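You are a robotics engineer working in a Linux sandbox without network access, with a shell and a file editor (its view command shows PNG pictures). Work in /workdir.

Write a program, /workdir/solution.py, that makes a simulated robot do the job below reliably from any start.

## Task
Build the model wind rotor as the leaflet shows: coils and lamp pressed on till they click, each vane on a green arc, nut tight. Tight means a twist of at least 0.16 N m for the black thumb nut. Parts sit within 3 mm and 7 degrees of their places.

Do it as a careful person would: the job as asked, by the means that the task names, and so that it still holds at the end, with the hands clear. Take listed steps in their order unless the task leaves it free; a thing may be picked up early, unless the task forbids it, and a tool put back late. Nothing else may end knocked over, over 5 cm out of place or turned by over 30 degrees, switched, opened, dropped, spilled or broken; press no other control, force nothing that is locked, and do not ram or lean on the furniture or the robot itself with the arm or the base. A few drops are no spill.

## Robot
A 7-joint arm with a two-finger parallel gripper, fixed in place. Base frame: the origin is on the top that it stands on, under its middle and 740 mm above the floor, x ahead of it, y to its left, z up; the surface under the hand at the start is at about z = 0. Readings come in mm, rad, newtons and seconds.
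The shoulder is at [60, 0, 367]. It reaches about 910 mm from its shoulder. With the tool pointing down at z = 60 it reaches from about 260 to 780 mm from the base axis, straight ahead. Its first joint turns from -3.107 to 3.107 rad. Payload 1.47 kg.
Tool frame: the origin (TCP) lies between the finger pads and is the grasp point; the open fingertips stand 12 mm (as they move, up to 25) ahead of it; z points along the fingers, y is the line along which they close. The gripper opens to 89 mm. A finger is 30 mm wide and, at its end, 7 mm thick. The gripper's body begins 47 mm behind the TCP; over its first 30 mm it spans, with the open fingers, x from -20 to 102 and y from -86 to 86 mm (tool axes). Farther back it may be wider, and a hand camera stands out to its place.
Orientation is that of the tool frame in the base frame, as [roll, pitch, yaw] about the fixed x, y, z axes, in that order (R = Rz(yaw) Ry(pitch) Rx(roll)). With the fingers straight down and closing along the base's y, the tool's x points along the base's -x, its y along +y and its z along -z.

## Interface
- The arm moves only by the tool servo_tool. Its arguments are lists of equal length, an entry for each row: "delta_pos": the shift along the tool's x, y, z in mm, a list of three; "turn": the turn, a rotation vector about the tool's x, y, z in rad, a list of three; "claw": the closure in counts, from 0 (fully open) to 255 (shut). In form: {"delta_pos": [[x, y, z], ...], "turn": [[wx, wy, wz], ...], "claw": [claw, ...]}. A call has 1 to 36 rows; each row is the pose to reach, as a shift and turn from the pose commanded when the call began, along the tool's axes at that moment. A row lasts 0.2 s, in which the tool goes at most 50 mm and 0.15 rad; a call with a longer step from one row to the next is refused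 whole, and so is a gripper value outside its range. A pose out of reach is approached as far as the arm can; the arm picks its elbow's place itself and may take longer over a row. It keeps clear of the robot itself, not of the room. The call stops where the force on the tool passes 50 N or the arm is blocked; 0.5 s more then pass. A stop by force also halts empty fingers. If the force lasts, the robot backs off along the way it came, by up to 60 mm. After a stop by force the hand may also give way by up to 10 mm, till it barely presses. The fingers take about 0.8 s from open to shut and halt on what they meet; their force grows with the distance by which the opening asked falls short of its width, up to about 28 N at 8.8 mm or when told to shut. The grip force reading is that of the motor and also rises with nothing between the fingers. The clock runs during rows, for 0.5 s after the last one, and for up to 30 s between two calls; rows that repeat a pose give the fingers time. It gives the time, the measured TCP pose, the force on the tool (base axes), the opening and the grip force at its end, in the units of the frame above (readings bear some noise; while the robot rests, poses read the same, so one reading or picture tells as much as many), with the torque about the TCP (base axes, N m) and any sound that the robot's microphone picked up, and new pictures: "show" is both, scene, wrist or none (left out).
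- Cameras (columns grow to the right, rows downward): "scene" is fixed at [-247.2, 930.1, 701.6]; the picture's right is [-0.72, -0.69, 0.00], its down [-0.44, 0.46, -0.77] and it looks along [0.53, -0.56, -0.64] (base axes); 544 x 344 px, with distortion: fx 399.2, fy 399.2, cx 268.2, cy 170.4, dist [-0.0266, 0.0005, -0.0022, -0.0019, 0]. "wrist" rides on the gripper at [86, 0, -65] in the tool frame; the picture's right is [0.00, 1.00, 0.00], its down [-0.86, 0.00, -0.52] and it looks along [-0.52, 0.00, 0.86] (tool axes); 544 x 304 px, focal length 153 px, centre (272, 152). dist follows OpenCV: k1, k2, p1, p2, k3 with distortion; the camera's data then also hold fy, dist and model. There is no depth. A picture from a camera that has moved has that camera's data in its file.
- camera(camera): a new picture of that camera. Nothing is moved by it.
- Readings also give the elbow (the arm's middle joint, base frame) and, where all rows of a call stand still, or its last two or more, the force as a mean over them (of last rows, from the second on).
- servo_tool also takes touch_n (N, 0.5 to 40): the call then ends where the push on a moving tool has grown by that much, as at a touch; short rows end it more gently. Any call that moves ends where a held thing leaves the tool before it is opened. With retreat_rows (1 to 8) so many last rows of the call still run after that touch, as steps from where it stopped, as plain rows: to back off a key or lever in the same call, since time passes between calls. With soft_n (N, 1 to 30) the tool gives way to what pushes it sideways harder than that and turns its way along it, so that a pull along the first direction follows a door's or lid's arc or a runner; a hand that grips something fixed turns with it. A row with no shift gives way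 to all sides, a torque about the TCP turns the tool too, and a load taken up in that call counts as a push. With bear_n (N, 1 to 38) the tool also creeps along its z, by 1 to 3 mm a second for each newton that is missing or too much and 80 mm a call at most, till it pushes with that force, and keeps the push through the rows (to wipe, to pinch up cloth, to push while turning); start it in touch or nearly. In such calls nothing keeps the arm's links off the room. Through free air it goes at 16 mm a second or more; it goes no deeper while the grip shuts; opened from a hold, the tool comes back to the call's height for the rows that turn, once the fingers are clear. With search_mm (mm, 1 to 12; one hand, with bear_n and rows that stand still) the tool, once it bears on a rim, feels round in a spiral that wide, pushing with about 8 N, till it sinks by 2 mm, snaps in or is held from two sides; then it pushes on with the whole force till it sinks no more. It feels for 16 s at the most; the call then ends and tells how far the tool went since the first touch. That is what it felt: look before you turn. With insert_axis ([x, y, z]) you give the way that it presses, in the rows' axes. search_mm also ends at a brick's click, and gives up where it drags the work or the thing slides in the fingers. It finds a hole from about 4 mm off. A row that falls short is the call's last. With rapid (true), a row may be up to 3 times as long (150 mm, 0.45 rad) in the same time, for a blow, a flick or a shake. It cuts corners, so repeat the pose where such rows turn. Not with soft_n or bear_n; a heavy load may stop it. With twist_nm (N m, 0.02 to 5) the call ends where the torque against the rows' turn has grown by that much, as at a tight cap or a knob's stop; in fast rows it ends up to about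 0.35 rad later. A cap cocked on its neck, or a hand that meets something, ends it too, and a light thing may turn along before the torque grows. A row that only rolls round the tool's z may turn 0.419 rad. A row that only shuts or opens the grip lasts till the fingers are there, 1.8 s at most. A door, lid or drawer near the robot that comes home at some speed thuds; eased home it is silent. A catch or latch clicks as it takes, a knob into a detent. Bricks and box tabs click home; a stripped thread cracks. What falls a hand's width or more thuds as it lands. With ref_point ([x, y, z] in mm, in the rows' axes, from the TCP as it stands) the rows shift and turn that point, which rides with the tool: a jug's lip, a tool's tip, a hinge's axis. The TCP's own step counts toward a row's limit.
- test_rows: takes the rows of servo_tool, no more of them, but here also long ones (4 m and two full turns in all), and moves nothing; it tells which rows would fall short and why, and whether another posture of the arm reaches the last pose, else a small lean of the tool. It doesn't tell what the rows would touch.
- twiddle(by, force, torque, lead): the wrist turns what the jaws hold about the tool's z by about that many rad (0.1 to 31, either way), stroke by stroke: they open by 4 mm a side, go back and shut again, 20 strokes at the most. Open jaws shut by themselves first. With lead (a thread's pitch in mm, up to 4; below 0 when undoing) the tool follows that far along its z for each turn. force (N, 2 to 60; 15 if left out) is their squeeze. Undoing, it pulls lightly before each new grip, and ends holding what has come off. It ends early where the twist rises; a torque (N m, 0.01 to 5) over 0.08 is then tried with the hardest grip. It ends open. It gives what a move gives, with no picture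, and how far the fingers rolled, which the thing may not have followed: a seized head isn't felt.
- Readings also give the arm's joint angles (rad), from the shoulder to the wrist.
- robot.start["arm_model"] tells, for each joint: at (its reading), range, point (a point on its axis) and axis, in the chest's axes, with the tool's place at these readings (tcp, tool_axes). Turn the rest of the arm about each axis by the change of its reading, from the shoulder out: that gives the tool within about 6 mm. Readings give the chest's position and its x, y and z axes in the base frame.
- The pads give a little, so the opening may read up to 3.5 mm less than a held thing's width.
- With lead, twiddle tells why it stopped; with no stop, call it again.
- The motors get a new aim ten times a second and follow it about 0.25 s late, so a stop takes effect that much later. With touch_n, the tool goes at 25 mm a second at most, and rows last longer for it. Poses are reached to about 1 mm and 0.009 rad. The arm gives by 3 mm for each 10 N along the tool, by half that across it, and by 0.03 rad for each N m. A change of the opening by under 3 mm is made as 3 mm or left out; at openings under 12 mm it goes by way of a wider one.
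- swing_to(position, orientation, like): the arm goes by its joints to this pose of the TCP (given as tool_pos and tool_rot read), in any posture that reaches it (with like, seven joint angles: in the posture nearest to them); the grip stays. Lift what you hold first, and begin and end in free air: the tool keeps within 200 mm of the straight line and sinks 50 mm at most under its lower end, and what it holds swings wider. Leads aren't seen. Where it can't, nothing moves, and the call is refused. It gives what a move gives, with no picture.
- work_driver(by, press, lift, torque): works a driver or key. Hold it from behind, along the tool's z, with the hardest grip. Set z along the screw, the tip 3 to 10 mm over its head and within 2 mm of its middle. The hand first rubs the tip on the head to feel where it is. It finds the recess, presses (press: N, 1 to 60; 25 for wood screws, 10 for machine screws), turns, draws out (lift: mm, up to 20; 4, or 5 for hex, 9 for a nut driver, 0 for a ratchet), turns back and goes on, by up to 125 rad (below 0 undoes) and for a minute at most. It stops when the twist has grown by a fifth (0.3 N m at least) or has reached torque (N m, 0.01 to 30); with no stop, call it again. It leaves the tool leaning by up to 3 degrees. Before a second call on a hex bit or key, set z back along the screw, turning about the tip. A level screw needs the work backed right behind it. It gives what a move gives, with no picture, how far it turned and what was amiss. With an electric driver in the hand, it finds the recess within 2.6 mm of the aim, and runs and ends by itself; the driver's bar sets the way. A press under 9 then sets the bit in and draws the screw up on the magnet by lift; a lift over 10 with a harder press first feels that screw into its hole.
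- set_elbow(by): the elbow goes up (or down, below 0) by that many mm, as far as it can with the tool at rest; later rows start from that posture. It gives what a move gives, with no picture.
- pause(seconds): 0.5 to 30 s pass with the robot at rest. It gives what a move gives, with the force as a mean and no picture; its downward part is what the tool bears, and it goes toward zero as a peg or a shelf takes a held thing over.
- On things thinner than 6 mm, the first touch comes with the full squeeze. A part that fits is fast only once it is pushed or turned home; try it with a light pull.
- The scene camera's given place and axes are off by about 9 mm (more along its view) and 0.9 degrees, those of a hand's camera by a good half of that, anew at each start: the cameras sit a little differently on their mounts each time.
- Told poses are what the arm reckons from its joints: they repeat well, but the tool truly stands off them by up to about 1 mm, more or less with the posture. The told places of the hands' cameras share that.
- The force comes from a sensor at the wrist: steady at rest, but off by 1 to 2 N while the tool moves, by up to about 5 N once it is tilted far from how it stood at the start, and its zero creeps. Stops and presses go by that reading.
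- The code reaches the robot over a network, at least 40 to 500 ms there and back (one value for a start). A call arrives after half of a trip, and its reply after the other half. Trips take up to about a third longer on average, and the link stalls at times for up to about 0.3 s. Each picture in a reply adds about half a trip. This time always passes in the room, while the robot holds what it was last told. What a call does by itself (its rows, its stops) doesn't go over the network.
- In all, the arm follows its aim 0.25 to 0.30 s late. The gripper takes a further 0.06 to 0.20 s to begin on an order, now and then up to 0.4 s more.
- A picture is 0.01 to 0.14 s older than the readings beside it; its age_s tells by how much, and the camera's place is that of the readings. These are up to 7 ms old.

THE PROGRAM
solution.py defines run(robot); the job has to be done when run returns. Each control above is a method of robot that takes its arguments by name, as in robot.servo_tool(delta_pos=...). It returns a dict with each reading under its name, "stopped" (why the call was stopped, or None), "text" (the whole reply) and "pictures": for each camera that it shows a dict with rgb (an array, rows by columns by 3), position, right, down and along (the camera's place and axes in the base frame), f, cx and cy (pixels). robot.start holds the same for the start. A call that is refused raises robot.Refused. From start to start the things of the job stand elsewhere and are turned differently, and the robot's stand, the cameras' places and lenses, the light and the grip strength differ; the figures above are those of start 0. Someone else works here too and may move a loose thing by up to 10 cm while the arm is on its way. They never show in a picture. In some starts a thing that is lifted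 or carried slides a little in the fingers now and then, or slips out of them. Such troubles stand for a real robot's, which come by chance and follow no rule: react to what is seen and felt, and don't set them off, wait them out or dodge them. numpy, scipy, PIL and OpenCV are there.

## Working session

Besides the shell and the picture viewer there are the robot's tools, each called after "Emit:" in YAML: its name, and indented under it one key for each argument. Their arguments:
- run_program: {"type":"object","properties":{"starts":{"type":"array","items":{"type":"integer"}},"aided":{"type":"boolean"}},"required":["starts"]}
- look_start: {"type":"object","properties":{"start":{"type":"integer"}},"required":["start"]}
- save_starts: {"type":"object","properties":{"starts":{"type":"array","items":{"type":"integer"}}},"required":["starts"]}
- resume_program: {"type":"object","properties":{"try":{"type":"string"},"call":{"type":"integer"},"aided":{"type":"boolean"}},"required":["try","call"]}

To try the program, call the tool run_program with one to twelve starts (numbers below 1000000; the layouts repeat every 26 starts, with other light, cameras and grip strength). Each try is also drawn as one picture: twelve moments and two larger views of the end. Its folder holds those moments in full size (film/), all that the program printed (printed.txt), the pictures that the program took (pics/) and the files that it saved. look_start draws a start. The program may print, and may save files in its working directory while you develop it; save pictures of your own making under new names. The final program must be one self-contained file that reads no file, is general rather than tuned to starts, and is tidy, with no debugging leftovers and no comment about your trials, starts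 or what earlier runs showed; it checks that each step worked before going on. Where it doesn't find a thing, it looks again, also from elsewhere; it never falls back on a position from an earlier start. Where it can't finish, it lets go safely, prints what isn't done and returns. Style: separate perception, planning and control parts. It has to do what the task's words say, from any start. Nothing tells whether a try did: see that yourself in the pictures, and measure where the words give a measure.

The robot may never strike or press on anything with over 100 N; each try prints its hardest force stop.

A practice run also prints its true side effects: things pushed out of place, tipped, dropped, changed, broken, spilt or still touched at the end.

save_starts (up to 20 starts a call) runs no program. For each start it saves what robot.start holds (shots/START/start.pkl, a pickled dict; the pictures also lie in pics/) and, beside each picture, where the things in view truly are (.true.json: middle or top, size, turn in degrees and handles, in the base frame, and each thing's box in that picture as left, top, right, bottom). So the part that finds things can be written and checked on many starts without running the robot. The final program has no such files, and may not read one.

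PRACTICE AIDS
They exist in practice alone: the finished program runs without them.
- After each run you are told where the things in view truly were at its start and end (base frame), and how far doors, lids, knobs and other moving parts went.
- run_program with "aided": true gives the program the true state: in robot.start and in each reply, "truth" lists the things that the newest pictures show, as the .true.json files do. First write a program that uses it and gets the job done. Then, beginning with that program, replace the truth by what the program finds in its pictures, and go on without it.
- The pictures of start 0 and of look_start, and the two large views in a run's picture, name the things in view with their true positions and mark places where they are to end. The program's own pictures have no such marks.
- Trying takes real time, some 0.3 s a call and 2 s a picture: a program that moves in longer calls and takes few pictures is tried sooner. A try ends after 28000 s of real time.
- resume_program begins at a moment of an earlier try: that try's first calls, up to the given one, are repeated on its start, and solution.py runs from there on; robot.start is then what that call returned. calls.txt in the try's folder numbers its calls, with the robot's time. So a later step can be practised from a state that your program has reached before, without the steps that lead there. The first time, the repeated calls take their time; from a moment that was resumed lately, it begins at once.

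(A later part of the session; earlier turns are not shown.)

View /workdir/v/a.png

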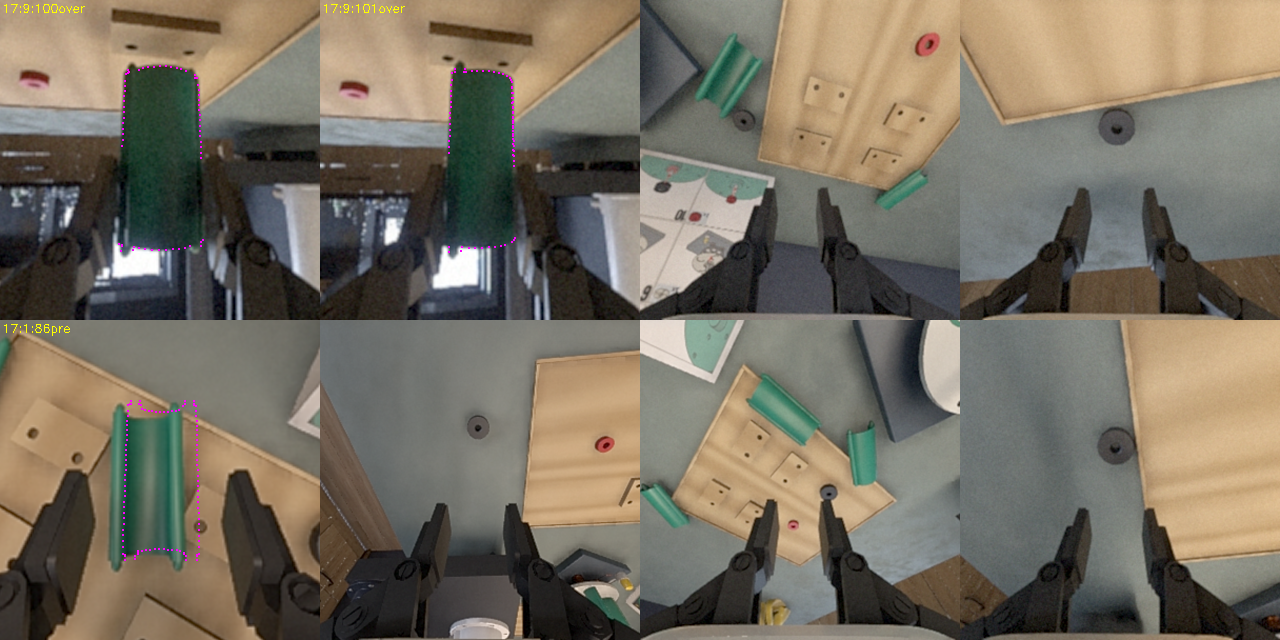

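```bash
cd /workdir && wc -l src/* && cat build.sh && cat src/a_geometry.py src/dbg.py
```

```text
Stand (same in base frame at all starts): x -125..145, y -125..215, z 60..100; pole (-85,170) r32. Shelf: underside z~650, front edge 80 in front of leaflet foot.
## Design
a_geometry, b_parts (Shape models), c_perception (View, Chart=top-down multi-view map + template match, contour fit), d_planning (analytic IK j3=0, clearance, route), e_control (Arm), f_task. Lines with '#DBG' are stripped for the final build.
Looks with vertical tool (wide FOV), pre-grasp picture verifies, in-hand picture detects slides. Lamp: tilted grasp straight onto its pin, release, press w/ shut fingers. relocate() when no feasible grasp.
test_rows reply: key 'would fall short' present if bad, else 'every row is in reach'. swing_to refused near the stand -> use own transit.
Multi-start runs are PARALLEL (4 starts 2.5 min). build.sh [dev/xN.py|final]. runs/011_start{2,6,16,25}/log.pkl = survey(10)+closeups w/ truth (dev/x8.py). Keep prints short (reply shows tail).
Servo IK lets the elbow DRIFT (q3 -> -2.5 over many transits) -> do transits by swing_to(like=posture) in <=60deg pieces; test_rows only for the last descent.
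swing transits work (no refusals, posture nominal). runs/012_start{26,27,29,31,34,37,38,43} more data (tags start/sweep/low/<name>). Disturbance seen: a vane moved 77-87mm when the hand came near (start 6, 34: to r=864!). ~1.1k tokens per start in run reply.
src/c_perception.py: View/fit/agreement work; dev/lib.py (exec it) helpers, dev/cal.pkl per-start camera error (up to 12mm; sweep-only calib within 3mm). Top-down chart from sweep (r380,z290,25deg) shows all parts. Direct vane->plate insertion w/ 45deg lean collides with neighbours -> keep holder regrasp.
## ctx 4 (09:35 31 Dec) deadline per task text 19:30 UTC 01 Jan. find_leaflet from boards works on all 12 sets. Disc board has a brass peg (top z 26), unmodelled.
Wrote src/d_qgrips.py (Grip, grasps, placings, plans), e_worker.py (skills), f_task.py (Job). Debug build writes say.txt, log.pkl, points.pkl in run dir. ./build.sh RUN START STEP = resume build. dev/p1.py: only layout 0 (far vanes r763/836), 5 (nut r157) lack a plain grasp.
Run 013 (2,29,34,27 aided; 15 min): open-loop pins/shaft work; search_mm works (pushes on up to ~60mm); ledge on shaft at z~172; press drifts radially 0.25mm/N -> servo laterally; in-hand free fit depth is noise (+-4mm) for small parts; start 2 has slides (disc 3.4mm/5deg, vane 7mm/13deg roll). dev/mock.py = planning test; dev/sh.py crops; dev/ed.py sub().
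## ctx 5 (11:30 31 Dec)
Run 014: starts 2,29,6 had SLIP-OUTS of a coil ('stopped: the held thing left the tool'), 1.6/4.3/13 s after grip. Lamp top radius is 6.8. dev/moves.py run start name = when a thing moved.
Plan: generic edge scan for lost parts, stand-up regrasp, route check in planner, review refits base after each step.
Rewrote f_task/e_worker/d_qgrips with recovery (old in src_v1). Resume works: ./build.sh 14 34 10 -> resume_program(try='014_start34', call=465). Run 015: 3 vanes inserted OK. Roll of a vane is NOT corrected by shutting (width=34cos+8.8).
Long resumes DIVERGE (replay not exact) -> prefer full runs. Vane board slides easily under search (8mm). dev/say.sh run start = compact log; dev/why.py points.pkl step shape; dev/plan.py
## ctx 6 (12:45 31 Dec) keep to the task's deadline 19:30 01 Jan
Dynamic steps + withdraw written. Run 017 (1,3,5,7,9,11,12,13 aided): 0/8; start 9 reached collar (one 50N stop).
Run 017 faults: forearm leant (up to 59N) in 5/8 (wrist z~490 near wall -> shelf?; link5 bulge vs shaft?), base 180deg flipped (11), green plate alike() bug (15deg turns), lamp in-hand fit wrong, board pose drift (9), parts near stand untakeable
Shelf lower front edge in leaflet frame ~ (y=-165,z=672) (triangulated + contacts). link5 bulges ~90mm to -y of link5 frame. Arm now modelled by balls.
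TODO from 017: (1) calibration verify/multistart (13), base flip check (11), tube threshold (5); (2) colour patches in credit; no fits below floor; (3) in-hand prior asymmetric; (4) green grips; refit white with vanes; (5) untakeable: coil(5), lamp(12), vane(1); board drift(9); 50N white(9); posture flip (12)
   186 src/a_geometry.py
   229 src/b_parts.py
   180 src/c_perception.py
   276 src/c_search.py
   182 src/d_planning.py
   231 src/d_qgrips.py
    57 src/dbg.py
   120 src/e_control.py
   283 src/e_worker.py
   289 src/f_task.py
  2033 total
#!/bin/bash
# build.sh : debug build;  build.sh RUN START STEP : resume build (prints the call number);  build.sh final
cd /workdir
L="src/a_geometry.py src/dbg.py $(ls src/[b-z]_*.py)"
if [ "$1" = final ]; then cat ${L/src\/dbg.py/} | grep -v '#DBG' | sed 's/ if not DBG.resume else None//' > solution.py
else cat $L > solution.py
  if [ -n "$3" ]; then python3 dev/resume.py "$@"; fi
fi
python3 -c "import solution" && wc -l solution.py
import functools
import heapq
import itertools
import math

import cv2
import numpy as np
from scipy import ndimage
from scipy.optimize import linear_sum_assignment
from scipy.spatial import Delaunay
from scipy.spatial.transform import Rotation

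# ======================================================================================
# Geometry (mm and rad; a pose is a 4 x 4 matrix)
# ======================================================================================

EX, EY, EZ = np.eye(3)
DEG = math.pi / 180


def norm(v):
    return np.linalg.norm(v, axis=-1)


def unit(v):
    v = np.asarray(v, float)
    return v / np.maximum(norm(v), 1e-12)[..., None]


def wrap(angle, period=2 * math.pi):
    return (angle + period / 2) % period - period / 2


def heading(angle):
    return np.stack([np.cos(angle), np.sin(angle), np.zeros_like(angle)], -1)


def azimuth(v):
    return math.atan2(v[1], v[0])


def angle_between(a, b):
    return math.acos(np.clip(unit(a) @ unit(b), -1, 1))


def rotation(vector):
    return cv2.Rodrigues(np.asarray(vector, float))[0]


def rotvec(matrix):
    return Rotation.from_matrix(matrix[:3, :3]).as_rotvec()


def axes_from(z, x):
    z = unit(z)
    x = unit(x - z * (z @ x))
    return np.column_stack([x, np.cross(z, x), z])


def make_pose(position=(0, 0, 0), axes=None):
    pose = np.eye(4)
    pose[:3, 3] = position
    if axes is not None:
        pose[:3, :3] = axes[:3, :3]
    return pose


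def flat_pose(position, yaw=0.0):
    return make_pose(position, rotation(EZ * yaw))


def spin(vector):
    return make_pose(axes=rotation(vector))


def inverse(pose):
    return make_pose(-pose[:3, :3].T @ pose[:3, 3], pose[:3, :3].T)


def carry(pose, points):
    return np.asarray(points, float) @ pose[:3, :3].T + pose[:3, 3]


def place_of(pose):
    return pose[:3, 3].copy()


def yaw_of(pose):
    return azimuth(pose[:3, 0])


def shifted(pose, shift):
    return make_pose(pose[:3, 3] + shift, pose)


def turned(pose, vector, about):
    turn = rotation(vector)
    return make_pose(about + turn @ (pose[:3, 3] - about), turn @ pose[:3, :3])


def turns(count):
    return [spin(EZ * 2 * math.pi * k / count) for k in range(count)]


def column(pose, heights):
    return [shifted(pose, EZ * height) for height in heights]


def at_height(point, z):
    return np.array([point[0], point[1], z], float)


def apart(a, b):
    """Distance between points as seen from above."""
    return norm(np.asarray(a)[..., :2] - np.asarray(b)[..., :2])


def blend(a, b, share):
    turn = rotation(rotvec(b[:3, :3] @ a[:3, :3].T) * share)
    return make_pose(a[:3, 3] + (b[:3, 3] - a[:3, 3]) * share, turn @ a[:3, :3])


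def difference(a, b):
    """How far apart two poses are, in mm and in rad."""
    return norm(a[:3, 3] - b[:3, 3]), math.acos(np.clip(((a[:3, :3] * b[:3, :3]).sum() - 1) / 2, -1, 1))


def steps(a, b, length, turn):
    """Poses on the straight way from a to b, without a."""
    shift, angle = difference(a, b)
    count = max(1, math.ceil(max(shift / length, angle / turn)))
    return [blend(a, b, (k + 1) / count) for k in range(count)]


class Box:
    """A solid block."""

    def __init__(self, low, high, frame=np.eye(4)):
        self.low, self.high = np.minimum(low, high) * 1.0, np.maximum(low, high) * 1.0
        self.frame, self.into = frame, inverse(frame)

    def skeleton(self):
        ends, points = list(zip(self.low, self.high)), []
        for axis, (low, high) in enumerate(ends):
            along = np.linspace(low, high, min(10, 2 + int((high - low) / 6)))
            points += itertools.product(*ends[:axis], along, *ends[axis + 1:])
        return carry(self.frame, np.unique(points, axis=0))

    def hides(self, points, eye, skin):
        start = carry(self.into, points)
        way = carry(self.into, eye) - start + 1e-9
        a, b = (self.low + skin - start) / way, (self.high - skin - start) / way
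        return np.minimum(a, b).max(1).clip(0) < np.maximum(a, b).min(1).clip(None, 1)

    def distance(self, points):
        local = carry(self.into, points)
        out = np.maximum(self.low - local, local - self.high)
        return norm(out.clip(0)) + out.max(-1).clip(None, 0)


class Rod:
    """A solid cylinder along z."""

    def __init__(self, radius, low, high, at=(0, 0)):
        self.radius, self.low, self.high, self.at = radius, low, high, np.array(at[:2], float)

    def skeleton(self):
        around = np.linspace(0, 2 * math.pi, int(np.clip(self.radius, 3, 32)), endpoint=False)
        levels = np.linspace(self.low, self.high, min(20, 2 + int((self.high - self.low) / 10)))
        return np.concatenate([heading(around) * self.radius + at_height(self.at, z) for z in levels])

    def hides(self, points, eye, skin):
        start, way = points[:, :2] - self.at, eye - points + 1e-9
        a, b = (way[:, :2] ** 2).sum(1), (start * way[:, :2]).sum(1)
        root = np.sqrt((b * b - a * ((start ** 2).sum(1) - (self.radius - skin) ** 2)).clip(0))
        low = (self.low + skin - points[:, 2]) / way[:, 2]
        high = (self.high - skin - points[:, 2]) / way[:, 2]
        enter = np.maximum((-b - root) / a, np.minimum(low, high)).clip(0)
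        return enter < np.minimum((root - b) / a, np.maximum(low, high)).clip(None, 1)

    def distance(self, points):
        z = points[..., 2]
        out = np.stack([apart(points, self.at) - self.radius, np.maximum(self.low - z, z - self.high)], -1)
        return norm(out.clip(0)) + out.max(-1).clip(None, 0)




class DBG:  #DBG
    log, tag, time, truth, stock, resume, points, lines = [], '', 0, None, [], None, {}, []  #DBG
    @staticmethod  #DBG
    def reply(r):  #DBG
        keys = ('time', 'tool_', 'ft_', 'torque', 'opening', 'gripper_f', 'joint', 'elbow', 'chest', 'mean f', 'stops so', 'hardest press')  #DBG
        DBG.time = r.get('time', 0)  #DBG
        extra = [l[:330] for l in r.get('text', '').split('\n') if l and not l.startswith(keys) and 'as was asked' not in l]  #DBG
        if extra: DBG.say('    >', extra)  #DBG
    @staticmethod  #DBG
    def picture(arm, r):  #DBG
        pic = dict(r['pictures']['wrist']); DBG.truth = r.get('truth')  #DBG
        pic.update(tag=DBG.tag, pose=arm.pose, q=arm.joints, opening=arm.opening, truth=r.get('truth'), time=DBG.time, step=max(DBG.points, default=0)); DBG.log.append(pic)  #DBG
    @staticmethod  #DBG
    def note(**k):  #DBG
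        if DBG.log: DBG.log[-1].update(k)  #DBG
    @staticmethod  #DBG
    def error(thing):  #DBG
        key = {'vane': 'rotor vane', 'white plate': 'white', 'green plate': 'green'}.get(thing.shape.name, thing.shape.name)  #DBG
        t = min([t for t in DBG.truth or [] if key in t['name']], key=lambda t: norm(thing.middle - t['centre']), default=None)  #DBG
        if not t: return ''  #DBG
        per = {'vane': 180, 'base': 360, 'white plate': 90, 'green plate': 90, 'magnet disc': 90}.get(thing.shape.name)  #DBG
        return 'ERR%s' % np.round(thing.middle - t['centre'], 1) + (' yaw %.1f' % wrap(yaw_of(thing.pose) / DEG - t['yaw'], per) if per else '') + ' tilt %d' % t['tilt']  #DBG
    @staticmethod  #DBG
    def nearest(sc, pose, op, load=None, ign=()):  #DBG
        if posture(pose) is None: return 'ik'  #DBG
        bodies = [Thing(hand_shape(round(op)), pose)] + ([Thing(load.shape, pose @ load.pose)] if load else [])  #DBG
        g = min((h.gap(t, 30), h.shape.name[:1] + '-' + t.shape.name[:6]) for t in sc.things if t not in ign for h in bodies); c = sc.clearance(pose, op, load, 30, ign)  #DBG
        return 'ok' if c >= 30 else 'arm %.0f' % c if c < g[0] - .1 and g[0] > 0 else '%s %.1f' % (g[1], g[0])  #DBG
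    @staticmethod  #DBG
    def why(sc, a, b, op, load):  #DBG
        return [([int(p[2, 3]) for _, p in sc.exits(x, op, load)] or [DBG.nearest(sc, p, op, load) for p in column(x, (0, 23, 45, 90))], posture(x)) for x in (a, b)]  #DBG
    @staticmethod  #DBG
    def say(*a):  #DBG
        DBG.lines.append(' '.join(' '.join(str(np.round(x, 2) if isinstance(x, (float, np.floating)) else np.round(x, 1) if isinstance(x, np.ndarray) else x).split()) for x in (DBG.time, '#%d' % (len(DBG.log) - 1)) + a))  #DBG
    @staticmethod  #DBG
    def checkpoint(job, k, name):  #DBG
        import copy; DBG.say('=====', k, name)  #DBG
        DBG.points[k] = copy.deepcopy(dict(step=k, time=DBG.time, camera=vars(job.camera), claw=job.arm.claw, aim=job.arm.aim, things=[dict(pose=t.pose, shape=t.shape.name, carrier=t.carrier and job.scene.things.index(t.carrier)) for t in job.scene.things[2:]]))  #DBG
    @staticmethod  #DBG
    def restore(job):  #DBG
        s = DBG.resume  #DBG
        if not s: return 0  #DBG
        job.camera = Camera.__new__(Camera); vars(job.camera).update(s['camera']); job.arm.claw, job.arm.aim = s['claw'], s['aim']  #DBG
        job.scene = DBG.scene(s)  #DBG
        return s['step']  #DBG
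    @staticmethod  #DBG
    def scene(s):  #DBG
        scene = Scene(); names = {v.name: v for v in list(globals().values()) if isinstance(v, Shape)}  #DBG
        scene.things += [Thing(names[t['shape']], t['pose']) for t in s['things']]  #DBG
        for a, t in zip(scene.things[2:], s['things']): a.carrier = scene.all(BASE)[0] if t.get('built_in') else t.get('carrier') and scene.things[t['carrier']]  #DBG
        return scene  #DBG
    @staticmethod  #DBG
    def save():  #DBG
        import pickle; pickle.dump(DBG.log, open('log.pkl', 'wb')); pickle.dump(DBG.points, open('points.pkl', 'wb')); open('say.txt', 'w').write('\n'.join(DBG.lines) + '\n')  #DBG
np.set_printoptions(precision=2, suppress=True, linewidth=170)  #DBG
```

```bash
cd /workdir && cat src/b_parts.py
```

```text
# ======================================================================================
# Models of the kit's parts, the furniture and the hand
# ======================================================================================

ANY, DARK, LIGHT, GREEN = range(4)  # what tells the inner side of an edge from the outer


class Edge:
    """A crease or a printed line: points, their tangents and the ways that lead outward."""

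    def __init__(self, points, tangents, outward, cue):
        self.rows, self.cue = np.stack(np.broadcast_arrays(points, tangents, outward), 1), cue

    def seen_from(self, eye):
        return self.rows


class Flank:
    """The outlines of a cone with foot and head at (radius, z), where its normal's y exceeds facing."""

    def __init__(self, foot, head, at=(0, 0), cue=ANY, facing=-2.0):
        foot, head = np.array(foot, float), np.array(head, float)
        self.profile = foot + np.outer(shares(norm(head - foot) / 3), head - foot)
        self.slope, self.at, self.cue, self.facing = unit(head - foot), at_height(at, 0), cue, facing

    def seen_from(self, eye):
        eye = eye - self.at
        (radius, z), (dr, dz) = self.profile[0], self.slope
        cosine = (radius * dz - (z - eye[2]) * dr) / (dz * max(norm(eye[:2]), 1e-6))
        sides = [np.zeros((0, 3, 3))]
        for sign in (-1, 1) if abs(cosine) < 1 else ():
            out = heading(azimuth(eye) + sign * math.acos(cosine))
            points = self.at + np.outer(self.profile[:, 0], out) + np.outer(self.profile[:, 1], EZ)
            if out[1] > self.facing:
                sides.append(np.stack(np.broadcast_arrays(points, out * dr + EZ * dz, out * dz - EZ * dr), 1))
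        return np.concatenate(sides)


def shares(count):
    count = max(2, int(count))
    return (np.arange(count) + 0.5) / count


def circle(radius, z, at=(0, 0), cue=ANY):
    out = heading(2 * math.pi * shares(np.clip(2.4 * radius, 12, 72)))
    return Edge(out * radius + at_height(at, z), np.cross(EZ, out), out, cue)


def line(a, b, outward, cue=ANY):
    a, b = np.array(a, float), np.array(b, float)
    return Edge(a + np.outer(shares(min(norm(b - a) / 2.5, 30)), b - a), unit(b - a), outward, cue)


def rectangle(x, y, z, cue=ANY):
    return [edge for s in (1, -1) for edge in (line((s * x, 2 - y, z), (s * x, y - 2, z), s * EX, cue),
                                               line((2 - x, s * y, z), (x - 2, s * y, z), s * EY, cue))]


class Shape:
    """The solids that a thing is made of and the edges that it shows, in its own frame."""

    def __init__(self, name, solids, edges=()):
        self.name, self.solids, self.edges = name, solids, edges
        skeletons = [solid.skeleton() for solid in solids]
        self.points = np.concatenate(skeletons)
        self.lows, self.highs = np.swapaxes([(points.min(0) - 2, points.max(0) + 2) for points in skeletons], 0, 1)
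        self.bounds = Box(self.points.min(0), self.points.max(0))
        self.middle = (self.bounds.low + self.bounds.high) / 2
        self.size = norm(self.points - self.middle).max()
        self.radius, self.height = norm(self.points[:, :2]).max(), self.bounds.high[2]

    def hides(self, points, eye, skin=0.25):
        return np.any([solid.hides(points, eye, skin) for solid in self.solids], 0)

    def distance(self, points, limit):
        points = points[((points > self.bounds.low - limit) & (points < self.bounds.high + limit)).all(1)]
        if not len(points):
            return limit
        near = ((points.max(0) > self.lows - limit) & (points.min(0) < self.highs + limit)).all(1)
        return min([limit] + [solid.distance(points).min() for solid in itertools.compress(self.solids, near)])


class Thing:
    """A shape at a pose. Once it is built in, it has a carrier; once it is looked at closely, views."""

    def __init__(self, shape, pose):
        self.shape, self.pose, self.carrier, self.views = shape, pose, None, []

    @property
    def points(self):
        return carry(self.pose, self.shape.points)

    @property
    def top(self):
        return at_height(self.middle, self.points[:, 2].max())

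    @property
    def level(self):
        return abs(self.pose[2, 2]) > 0.9999

    @property
    def middle(self):
        return carry(self.pose, self.shape.middle)

    @property
    def upright(self):
        return abs(self.pose[2, 2]) > 0.9

    def gap(self, other, limit):
        """The least distance to another thing, or the limit if that is less."""
        if math.dist(self.middle, other.middle) > self.shape.size + other.shape.size + limit:
            return limit
        mine = inverse(other.pose) @ self.pose
        limit = other.shape.distance(carry(mine, self.shape.points), limit)
        return self.shape.distance(carry(inverse(mine), other.shape.points), limit) if limit > 0 else limit


def ring(name, radius, height, bore, cue=ANY):
    edges = [circle(radius, height), circle(bore, height, cue=cue), circle(radius, 0), circle(bore, 0),
             Flank((radius, 1), (radius, height - 1))]
    return Shape(name, [Rod(radius, 0, height)], edges)


def lying_poses(shape):
    """The ways in which a part lies along x, with its middle over the origin."""
    height = (shape.bounds.high - shape.middle)[1]
    return [make_pose(EZ * height, axes_from(EX, x)) @ make_pose(-shape.middle) for x in ((EY, -EY) if shape is VANE else [EZ])]


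def plate_holes():
    return [circle(3.15, PLATE, heading(k * math.pi / 2) * (SLOT + s * POST)) for k in range(4) for s in (1, -1)]


def base_shape():
    solids = [Box((-100, -75, 0), (100, 75, BASE_TOP)), Rod(3.8, BASE_TOP, SHAFT_TOP)]
    edges = rectangle(100, 75, BASE_TOP - 2) + [Flank((3.8, BASE_TOP + 3), (3.8, SHAFT_TOP - 3)), circle(3.1, SHAFT_TOP)]
    for pin in COIL_PINS + [LAMP_PIN]:
        solids.append(Rod(3, BASE_TOP, PIN_TOP, pin))
        edges.append(Flank((3.3, BASE_TOP + 1), (3.0, PIN_TOP - 3), pin))
    return Shape("base", solids, edges)


def vane_shape():
    """Two posts with a pin at each end, and a bent wall between them that bulges toward y."""
    bend, centre = 19.0, np.array([0, VANE_APEX - 19.0, 0])
    solids = [Box((bend - 2.2, -4, -VANE_END), (bend - 0.3, 4, VANE_END), flat_pose(centre, math.pi / 2 + angle))
              for angle in np.linspace(-0.87, 0.87, 5)]
    edges = [Flank((bend, 2 - VANE_END), (bend, VANE_END - 2), centre, GREEN, facing=0.35)]
    wall, around = heading(math.pi / 2 + np.linspace(-1.05, 1.05, 14)), heading(2 * math.pi * shares(10))
    for end, radius in itertools.product((EZ, -EZ), (bend, bend - 2)):
        edges.append(Edge(centre + wall * radius + end * VANE_END, np.cross(EZ, wall), end, GREEN))
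    for post in (POST * EX, -POST * EX):
        solids += [Rod(POST_RADIUS, -VANE_END, VANE_END, post), Rod(2.5, -VANE_TIP, VANE_TIP, post)]
        edges.append(Flank((POST_RADIUS, 2 - VANE_END), (POST_RADIUS, VANE_END - 2), post, GREEN))
        for s in (1, -1):
            edges.append(Edge(post + around * POST_RADIUS + s * EZ * VANE_END, np.cross(EZ, around), s * EZ, GREEN))
            edges.append(Flank((2.8, s * (VANE_END + 2.2) - 2), (2.8, s * (VANE_END + 2.2) + 2), post, GREEN))
    return Shape("vane", solids, edges)


def board_shape(name, holders, pegs):
    x, y = 135, 155.3
    solids = [Box((-x, -y, 0), (x, y, BOARD_TOP))] + [Rod(3.5, BOARD_TOP, 27, peg) for peg in pegs]
    for s in (1, -1):
        solids += [Box((s * x, -y, 0), (s * (x - 3.8), y, 10)), Box((-x, s * y, 0), (x, s * (y - 3.8), 10))]
    solids += [Box((-28.3, -10.2, -9), (28.3, 22.3, 0), make_pose(holder)) for holder in holders]
    holes = [circle(3.4, holder[2], holder + s * POST * EX, DARK) for holder in holders for s in (1, -1)]
    return Shape(name, solids, rectangle(x, y, 10) + holes)


def leaflet_shapes():
    """A card that leans back from its foot, toward y; and the room round it, the wall and its shelf, to be kept out of."""
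    face = make_pose((0, 0, 5.7), rotation(EX * 60.3 * DEG))
    edges = [line(*carry(face, [(s * 211, 5, 0), (s * 211, 150, 0)]), s * EX, LIGHT) for s in (1, -1)]
    edges.append(line(*carry(face, [(-205, 0, 0), (205, 0, 0)]), -EY, LIGHT))
    return (Shape("leaflet", [Box((-211, 0, -6), (211, 301, 0), face)], edges),
            Shape("backdrop", [Box((-222, 10, -60), (222, 312, 8), face), Box((-900, 180, 0), (900, 600, 600)),
                               Box((-900, -165, 672), (900, 600, 900))]))


def finger_tip(opening):
    """How far ahead of the TCP the fingers end."""
    return math.sqrt(55 ** 2 - (opening / 2 - 8.9) ** 2) - 29.5


@functools.lru_cache(maxsize=None)
def hand_shape(opening, whole=True):
    """The whole hand, or what its own camera sees of it."""
    half, tip = opening / 2, finger_tip(opening)
    solids = [Box((-20, -50, -125), (30, 50, -47))]
    if whole:
        solids += [Rod(44, -250, -125), Box((-58, -19, -117), (-20, 19, -78)), Box((-38, -45, -125), (38, 45, -77)),
                   Box((73, -15, -97), (102, 15, -62)), Box((30, -15, -130), (90, 15, -90))]
    for s in (1, -1):
        solids += [Box((-15, s * half, tip - 10), (15, s * (half + 7), tip)),
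                   Box((-15, s * half, tip - 40), (15, s * (half + 13), tip - 10)),
                   Box((-15, s * (half + 2), tip - 58), (15, s * (half + 26), tip - 40)),
                   Box((-15, s * (half + 2), -95), (15, s * (half + 42), tip - 58))]
    return Shape("hand", solids)


BASE_TOP, PIN_TOP, SHAFT_TOP, BOARD_TOP, PLATE = 22.0, 35.0, 185.0, 6.0, 6.0
SLOT, POST, POST_RADIUS, VANE_APEX, VANE_END, VANE_TIP = 46.0, 17.0, 4.4, 15.1, 43.0, 48.6
COIL_PINS = [np.array([26.3 * a, 26.3 * b, BASE_TOP]) for a in (1, -1) for b in (1, -1)]
LAMP_PIN = np.array([80.6, -56.2, BASE_TOP])
HOLDERS = [np.array([x, y, 14.3]) for x in (60, -60) for y in (25, 95)]

BASE, VANE = base_shape(), vane_shape()
VANE_HOLES = Shape("holes", [Box((-25, -8, -VANE_TIP), (25, 8, -VANE_END))], [circle(3.3, -VANE_END, s * POST * EX, DARK) for s in (1, -1)])
COIL, BEARING, TUBE = ring("coil", 12.9, 18, 4.9), ring("bearing", 10.8, 21, 4.75, DARK), ring("spacer tube", 8.8, 71, 4.5)
COLLAR, NUT = ring("collar", 10.8, 9, 4.7), ring("thumb nut", 14.8, 15, 4.25)
LAMP = Shape("lamp", [Rod(10.8, 0, 14), Rod(9.1, 14, 24), Rod(6.8, 24, 32)],
             [circle(10.8, 0), circle(4, 0), circle(10.8, 14), circle(6.8, 32), Flank((10.8, 1), (10.8, 13.5)),
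              Flank((9.2, 15), (9.1, 24)), Flank((9.1, 24.5), (6.8, 32))])
DISC = Shape("magnet disc", [Rod(52, 0, 8), Box((-11.1, -11.1, 8), (11.1, 11.1, 28))],
             [circle(52, 8), circle(4.2, 28)] + rectangle(11.1, 11.1, 28)
             + [circle(9.4, 8.6, heading((k + 0.5) * math.pi / 4) * 37) for k in range(8)])
WHITE_PLATE = Shape("white plate", [Rod(72, 0, PLATE), Box((-15.9, -15.9, PLATE), (15.9, 15.9, 18))],
                    [circle(72.3, PLATE)] + rectangle(15.9, 15.9, 18) + rectangle(11.4, 11.4, 18) + plate_holes())
GREEN_PLATE = Shape("green plate", [Rod(72, 0, PLATE), Rod(13.8, PLATE, 18)],
                    [circle(72, PLATE), circle(13.8, 18), circle(4.45, 18)] + plate_holes())
VANE_BOARD, DISC_BOARD = board_shape("vane board", HOLDERS, []), board_shape("disc board", [], [(85, 110.5)])
LEAFLET, BACKDROP = leaflet_shapes()
ROTOR = Shape("rotor", [Rod(73, 43, 149), Rod(15, 149, SHAFT_TOP)])
TABLE = Shape("table", [Box((-2000, -2000, -100), (2000, 2000, 0))])
STAND = Shape("robot's stand", [Box((-125, -125, 58), (145, 215, 100)), Box((-125, -70, 0), (90, 160, 58)),
                                Rod(32, 100, 900, (-85, 170)), Rod(60, 100, 420, (60, 0))])
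```

```bash
cd /workdir && cat src/c_perception.py
```

```text
# ======================================================================================
# Perception: pictures, and the fit of a model's edges to them
# ======================================================================================

# How far a pose may give, along and about the base's x, y and z.
FLAT = np.array([30, 30, 0.01, 1e-4, 1e-4, 0.5])
LEVEL = np.array([30, 30, 10, 1e-4, 1e-4, 0.5])
FREE = np.array([30, 30, 10, 0.5, 0.5, 0.5])


def sample(image, uv):
    flat = np.zeros((-(-uv.size // 2048) * 1024 + 1024, 2), np.float32)
    flat[:uv.size // 2] = uv.reshape(-1, 2)
    values = cv2.remap(image, flat.reshape(-1, 1024, 2), None, cv2.INTER_CUBIC, borderMode=cv2.BORDER_REPLICATE)
    return values.reshape(len(flat), -1)[:uv.size // 2].reshape(uv.shape[:-1] + image.shape[2:])


TONES = "green", "red", "yellow", "wood", "white", "slate", "dark", "spot", "ground"


def ramp(values, zero, one):
    return ((values - zero) / (one - zero)).clip(0, 1)


def tones_of(rgb, white):
    """For each pixel, how well it fits each of the TONES."""
    logs = np.log((cv2.GaussianBlur(rgb, (0, 0), 0.6) + 4) / (white + 4)).astype(np.float32)
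    light, red, blue = np.log(np.exp(logs).mean(-1)), logs[..., 0] - logs[..., 1], logs[..., 2] - logs[..., 1]
    purple, warm = red + blue, red - blue
    usual = cv2.medianBlur((200 + 60 * light).clip(0, 255).astype(np.uint8), 31)
    lighter = light - (usual.astype(np.float32) - 200) / 60
    grey = ramp(purple, -0.07, -0.01) * ramp(purple, 0.35, 0.2) * ramp(abs(warm), 0.4, 0.25)
    return np.dstack([ramp(red, -0.25, -0.45) * ramp(purple, -0.2, -0.35),
                      ramp(purple, 0.25, 0.5) * ramp(red, 0.3, 0.5),
                      ramp(blue, -0.33, -0.55) * ramp(purple, -0.17, -0.35),
                      ramp(warm, 0.1, 0.28) * ramp(warm, 0.8, 0.6) * ramp(abs(purple + 0.08), 0.25, 0.15) * ramp(light, -1.4, -1),
                      ramp(light, -0.6, -0.35) * ramp(abs(warm), 0.25, 0.12) * ramp(abs(purple), 0.14, 0.05),
                      grey * ramp(warm, -0.05, -0.13) * ramp(light, -1.5, -1.1) * ramp(light, -0.2, -0.45),
                      grey * ramp(light, -0.6, -0.95),
                      ramp(abs(lighter), 0.08, 0.3),
                      ramp(purple, 0.01, -0.04) * ramp(purple, -0.35, -0.2) * ramp(light, -1.7, -1.3)])


def told_pose(picture):
    axes = np.column_stack([picture[key] for key in ("right", "down", "along")])
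    return make_pose(picture["position"], Rotation.from_matrix(axes).as_matrix())


class Camera:
    """The hand camera: its told place on the tool, how it truly sits off that, and its white."""

    def __init__(self, picture, tool):
        self.mount, self.error = inverse(tool) @ told_pose(picture), np.zeros(6)
        self.white = np.full(3, 200.0)


class View:
    """One picture of the hand camera."""

    def __init__(self, camera, picture, opening):
        self.camera, self.hand, self.told = camera, hand_shape(round(opening), False), told_pose(picture)
        self.tool = self.told @ inverse(camera.mount)
        self.rgb, self.toned = picture["rgb"].astype(np.float32), None
        self.focal, self.centre = picture["f"], np.array([picture["cx"], picture["cy"]]) - 0.5

    @property
    def pose(self):
        return self.told @ make_pose(self.camera.error[:3], rotation(self.camera.error[3:]))

    @property
    def eye(self):
        return place_of(self.pose)

    def project(self, points):
        local = carry(inverse(self.pose), points)
        return local[..., :2] / local[..., 2:].clip(1e-3) * self.focal + self.centre

    def shows(self, points, others=()):
        """Which points lie in the picture, hidden neither by the hand nor by the other things."""
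        seen = np.all(np.abs(self.project(points) - self.centre) < self.centre - 3, 1)
        for thing, skin in [(Thing(self.hand, self.tool), -1.5)] + [(thing, -0.5) for thing in others]:
            into = inverse(thing.pose)
            if seen.any():
                seen[seen] = ~thing.shape.hides(carry(into, points[seen]), carry(into, self.eye), skin)
        return seen

    @property
    def tones(self):
        if self.toned is None or self.toned[0] is not self.camera.white:
            self.toned = self.camera.white, tones_of(self.rgb, self.camera.white)
        return self.toned[1]

    def slants(self):
        """For each pixel, the way across its edge with the angle doubled; short where there is no clear edge."""
        logs = np.log(cv2.GaussianBlur(self.rgb, (0, 0), 0.6) + 40)
        across = cv2.Sobel(logs, -1, 1, 0) + 1j * cv2.Sobel(logs, -1, 0, 1)
        doubled, energy = (ndimage.gaussian_filter(values.sum(-1), 0.6) for values in (across ** 2, abs(across) ** 2))
        return (np.dstack([doubled.real, doubled.imag]) / (energy[..., None] + 0.1)).astype(np.float32)

    def match(self, thing, shifts, others=()):
        """For each shift of the thing, how well its outline runs along the picture's edges."""
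        points, normals, _ = self.outline(thing, others)
        doubled = (normals @ [1, 1j]) ** 2
        found = sample(self.slants, self.project(points + shifts[:, None]))
        return (found[..., 0] @ doubled.real + found[..., 1] @ doubled.imag) / (len(points) + 15)

    def outline(self, thing, others=()):
        """The thing's edge points in sight: their places, their outward ways in the picture, their cues."""
        eye = carry(inverse(thing.pose), self.eye)
        pieces = [edge.seen_from(eye) for edge in thing.shape.edges]
        cues = np.repeat([edge.cue for edge in thing.shape.edges], [len(piece) for piece in pieces])
        local = np.concatenate(pieces)
        points, (tangents, outward) = carry(thing.pose, local[:, 0]), (local[:, 1:] @ thing.pose[:3, :3].T).swapaxes(0, 1)
        uv = self.project(points)
        normals = unit(self.project(points + 0.1 * tangents) - uv)[:, ::-1] * [1, -1]
        normals *= np.sign(((self.project(points + 0.1 * outward) - uv) * normals).sum(1))[:, None]
        seen = ~thing.shape.hides(local[:, 0], eye) & self.shows(points, others)
        if GREEN in cues:
            rays = unit(local[:, 0] - eye)
            beside = unit(np.cross(rays, local[:, 1]))
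            beside *= np.sign((beside * local[:, 2]).sum(1))[:, None]
            seen &= ~thing.shape.hides(eye + 3 * (local[:, 0] + 0.7 * beside - eye), eye, 0)
        return points[seen], normals[seen], cues[seen]

    def nearest_edges(self, points, normals, cues, reach):
        """For each point, how many pixels outward the best edge within reach lies, and its strength."""
        offsets = np.arange(-reach - 0.75, reach + 0.76, 0.25)
        uv = self.project(points)[:, None] + normals[:, None] * offsets[:, None]
        sideways = (normals[:, ::-1] * [0.6, -0.6])[:, None]
        profile = sum(sample(self.rgb, uv + k * sideways) for k in (-1, 0, 1)) / 3
        strength = edge_strength(profile[:, :-4], profile[:, 4:], cues[:, None])
        before, here, after = strength[:, :-2], strength[:, 1:-1], strength[:, 2:]
        offsets = offsets[3:-3] + 0.125 * (before - after) / np.minimum(before - 2 * here + after, -1e-6)
        peaks = here * ((here >= before) & (here >= after))
        best = np.arange(len(points)), (peaks / (1 + (offsets / reach) ** 2)).argmax(1)
        return offsets[best].clip(-reach, reach), peaks[best].clip(0, 1)


def edge_strength(inner, outer, cues):
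    """About 1 where the colours on the two sides make a clear edge of the cue's kind."""
    step = (outer - inner) / (6 + 0.06 * (outer + inner).mean(-1, keepdims=True))
    return np.choose(cues, [norm(step) / 1.7, step.mean(-1), -step.mean(-1), step @ [1.2, -0.9, 0]])


def fit(things, views, give, reaches=(3, 2, 1.5), others=(), calibrate=False, frame=np.eye(3)):
    """Moves the things, and if asked the camera's error, till the edges lie on those of the views."""
    camera = views[0].camera
    stiffness = 1 / np.concatenate([np.tile(give, len(things)), [6] * 3 + [0.012] * 3]) ** 2
    moved = np.concatenate([np.zeros(6 * len(things)), camera.error * calibrate])
    for reach in reaches:
        rows, misses, trust = [], [], []
        for (k, thing), view in itertools.product(enumerate(things), views):
            points, normals, cues = view.outline(thing, others)
            offsets, strength = view.nearest_edges(points, normals, cues, reach)
            axes, rays = view.pose[:3, :3], carry(inverse(view.pose), points)
            slope = np.column_stack([normals, -(normals * rays[:, :2]).sum(1) / rays[:, 2]]) * view.focal / rays[:, 2:]
            row = np.zeros((len(points), len(moved)))
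            pull = slope @ axes.T
            row[:, 6 * k:6 * k + 6] = np.hstack([pull @ frame, np.cross(points - thing.middle, pull) @ frame])
            row[:, -6:] = -np.hstack([slope, np.cross(rays, slope)]) * calibrate
            rows.append(row), misses.append(offsets), trust.append(strength ** 2)
        rows, misses, trust = map(np.concatenate, (rows, misses, trust))
        step = np.zeros(len(moved))
        for spread in reach * np.array([1, 0.5, 0.35, 0.3]):
            weighted = rows.T * trust / (1 + ((misses - rows @ step) / spread) ** 2) ** 2
            step = np.linalg.solve(weighted @ rows + np.diag(stiffness), weighted @ misses - stiffness * moved)
        moved += step
        camera.error += step[-6:]
        for thing, change in zip(things, step.reshape(-1, 6)):
            thing.pose = shifted(turned(thing.pose, frame @ change[3:], thing.middle), frame @ change[:3])


def agreement(thing, view, others=()):
    """The share of the thing's edges in sight that the picture bears out."""
    points, normals, cues = view.outline(thing, others)
    offsets, strength = view.nearest_edges(points, normals, cues, 1.5)
    return (strength * np.exp(-(offsets / 0.8) ** 2)).sum() / (len(points) + 3)
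```

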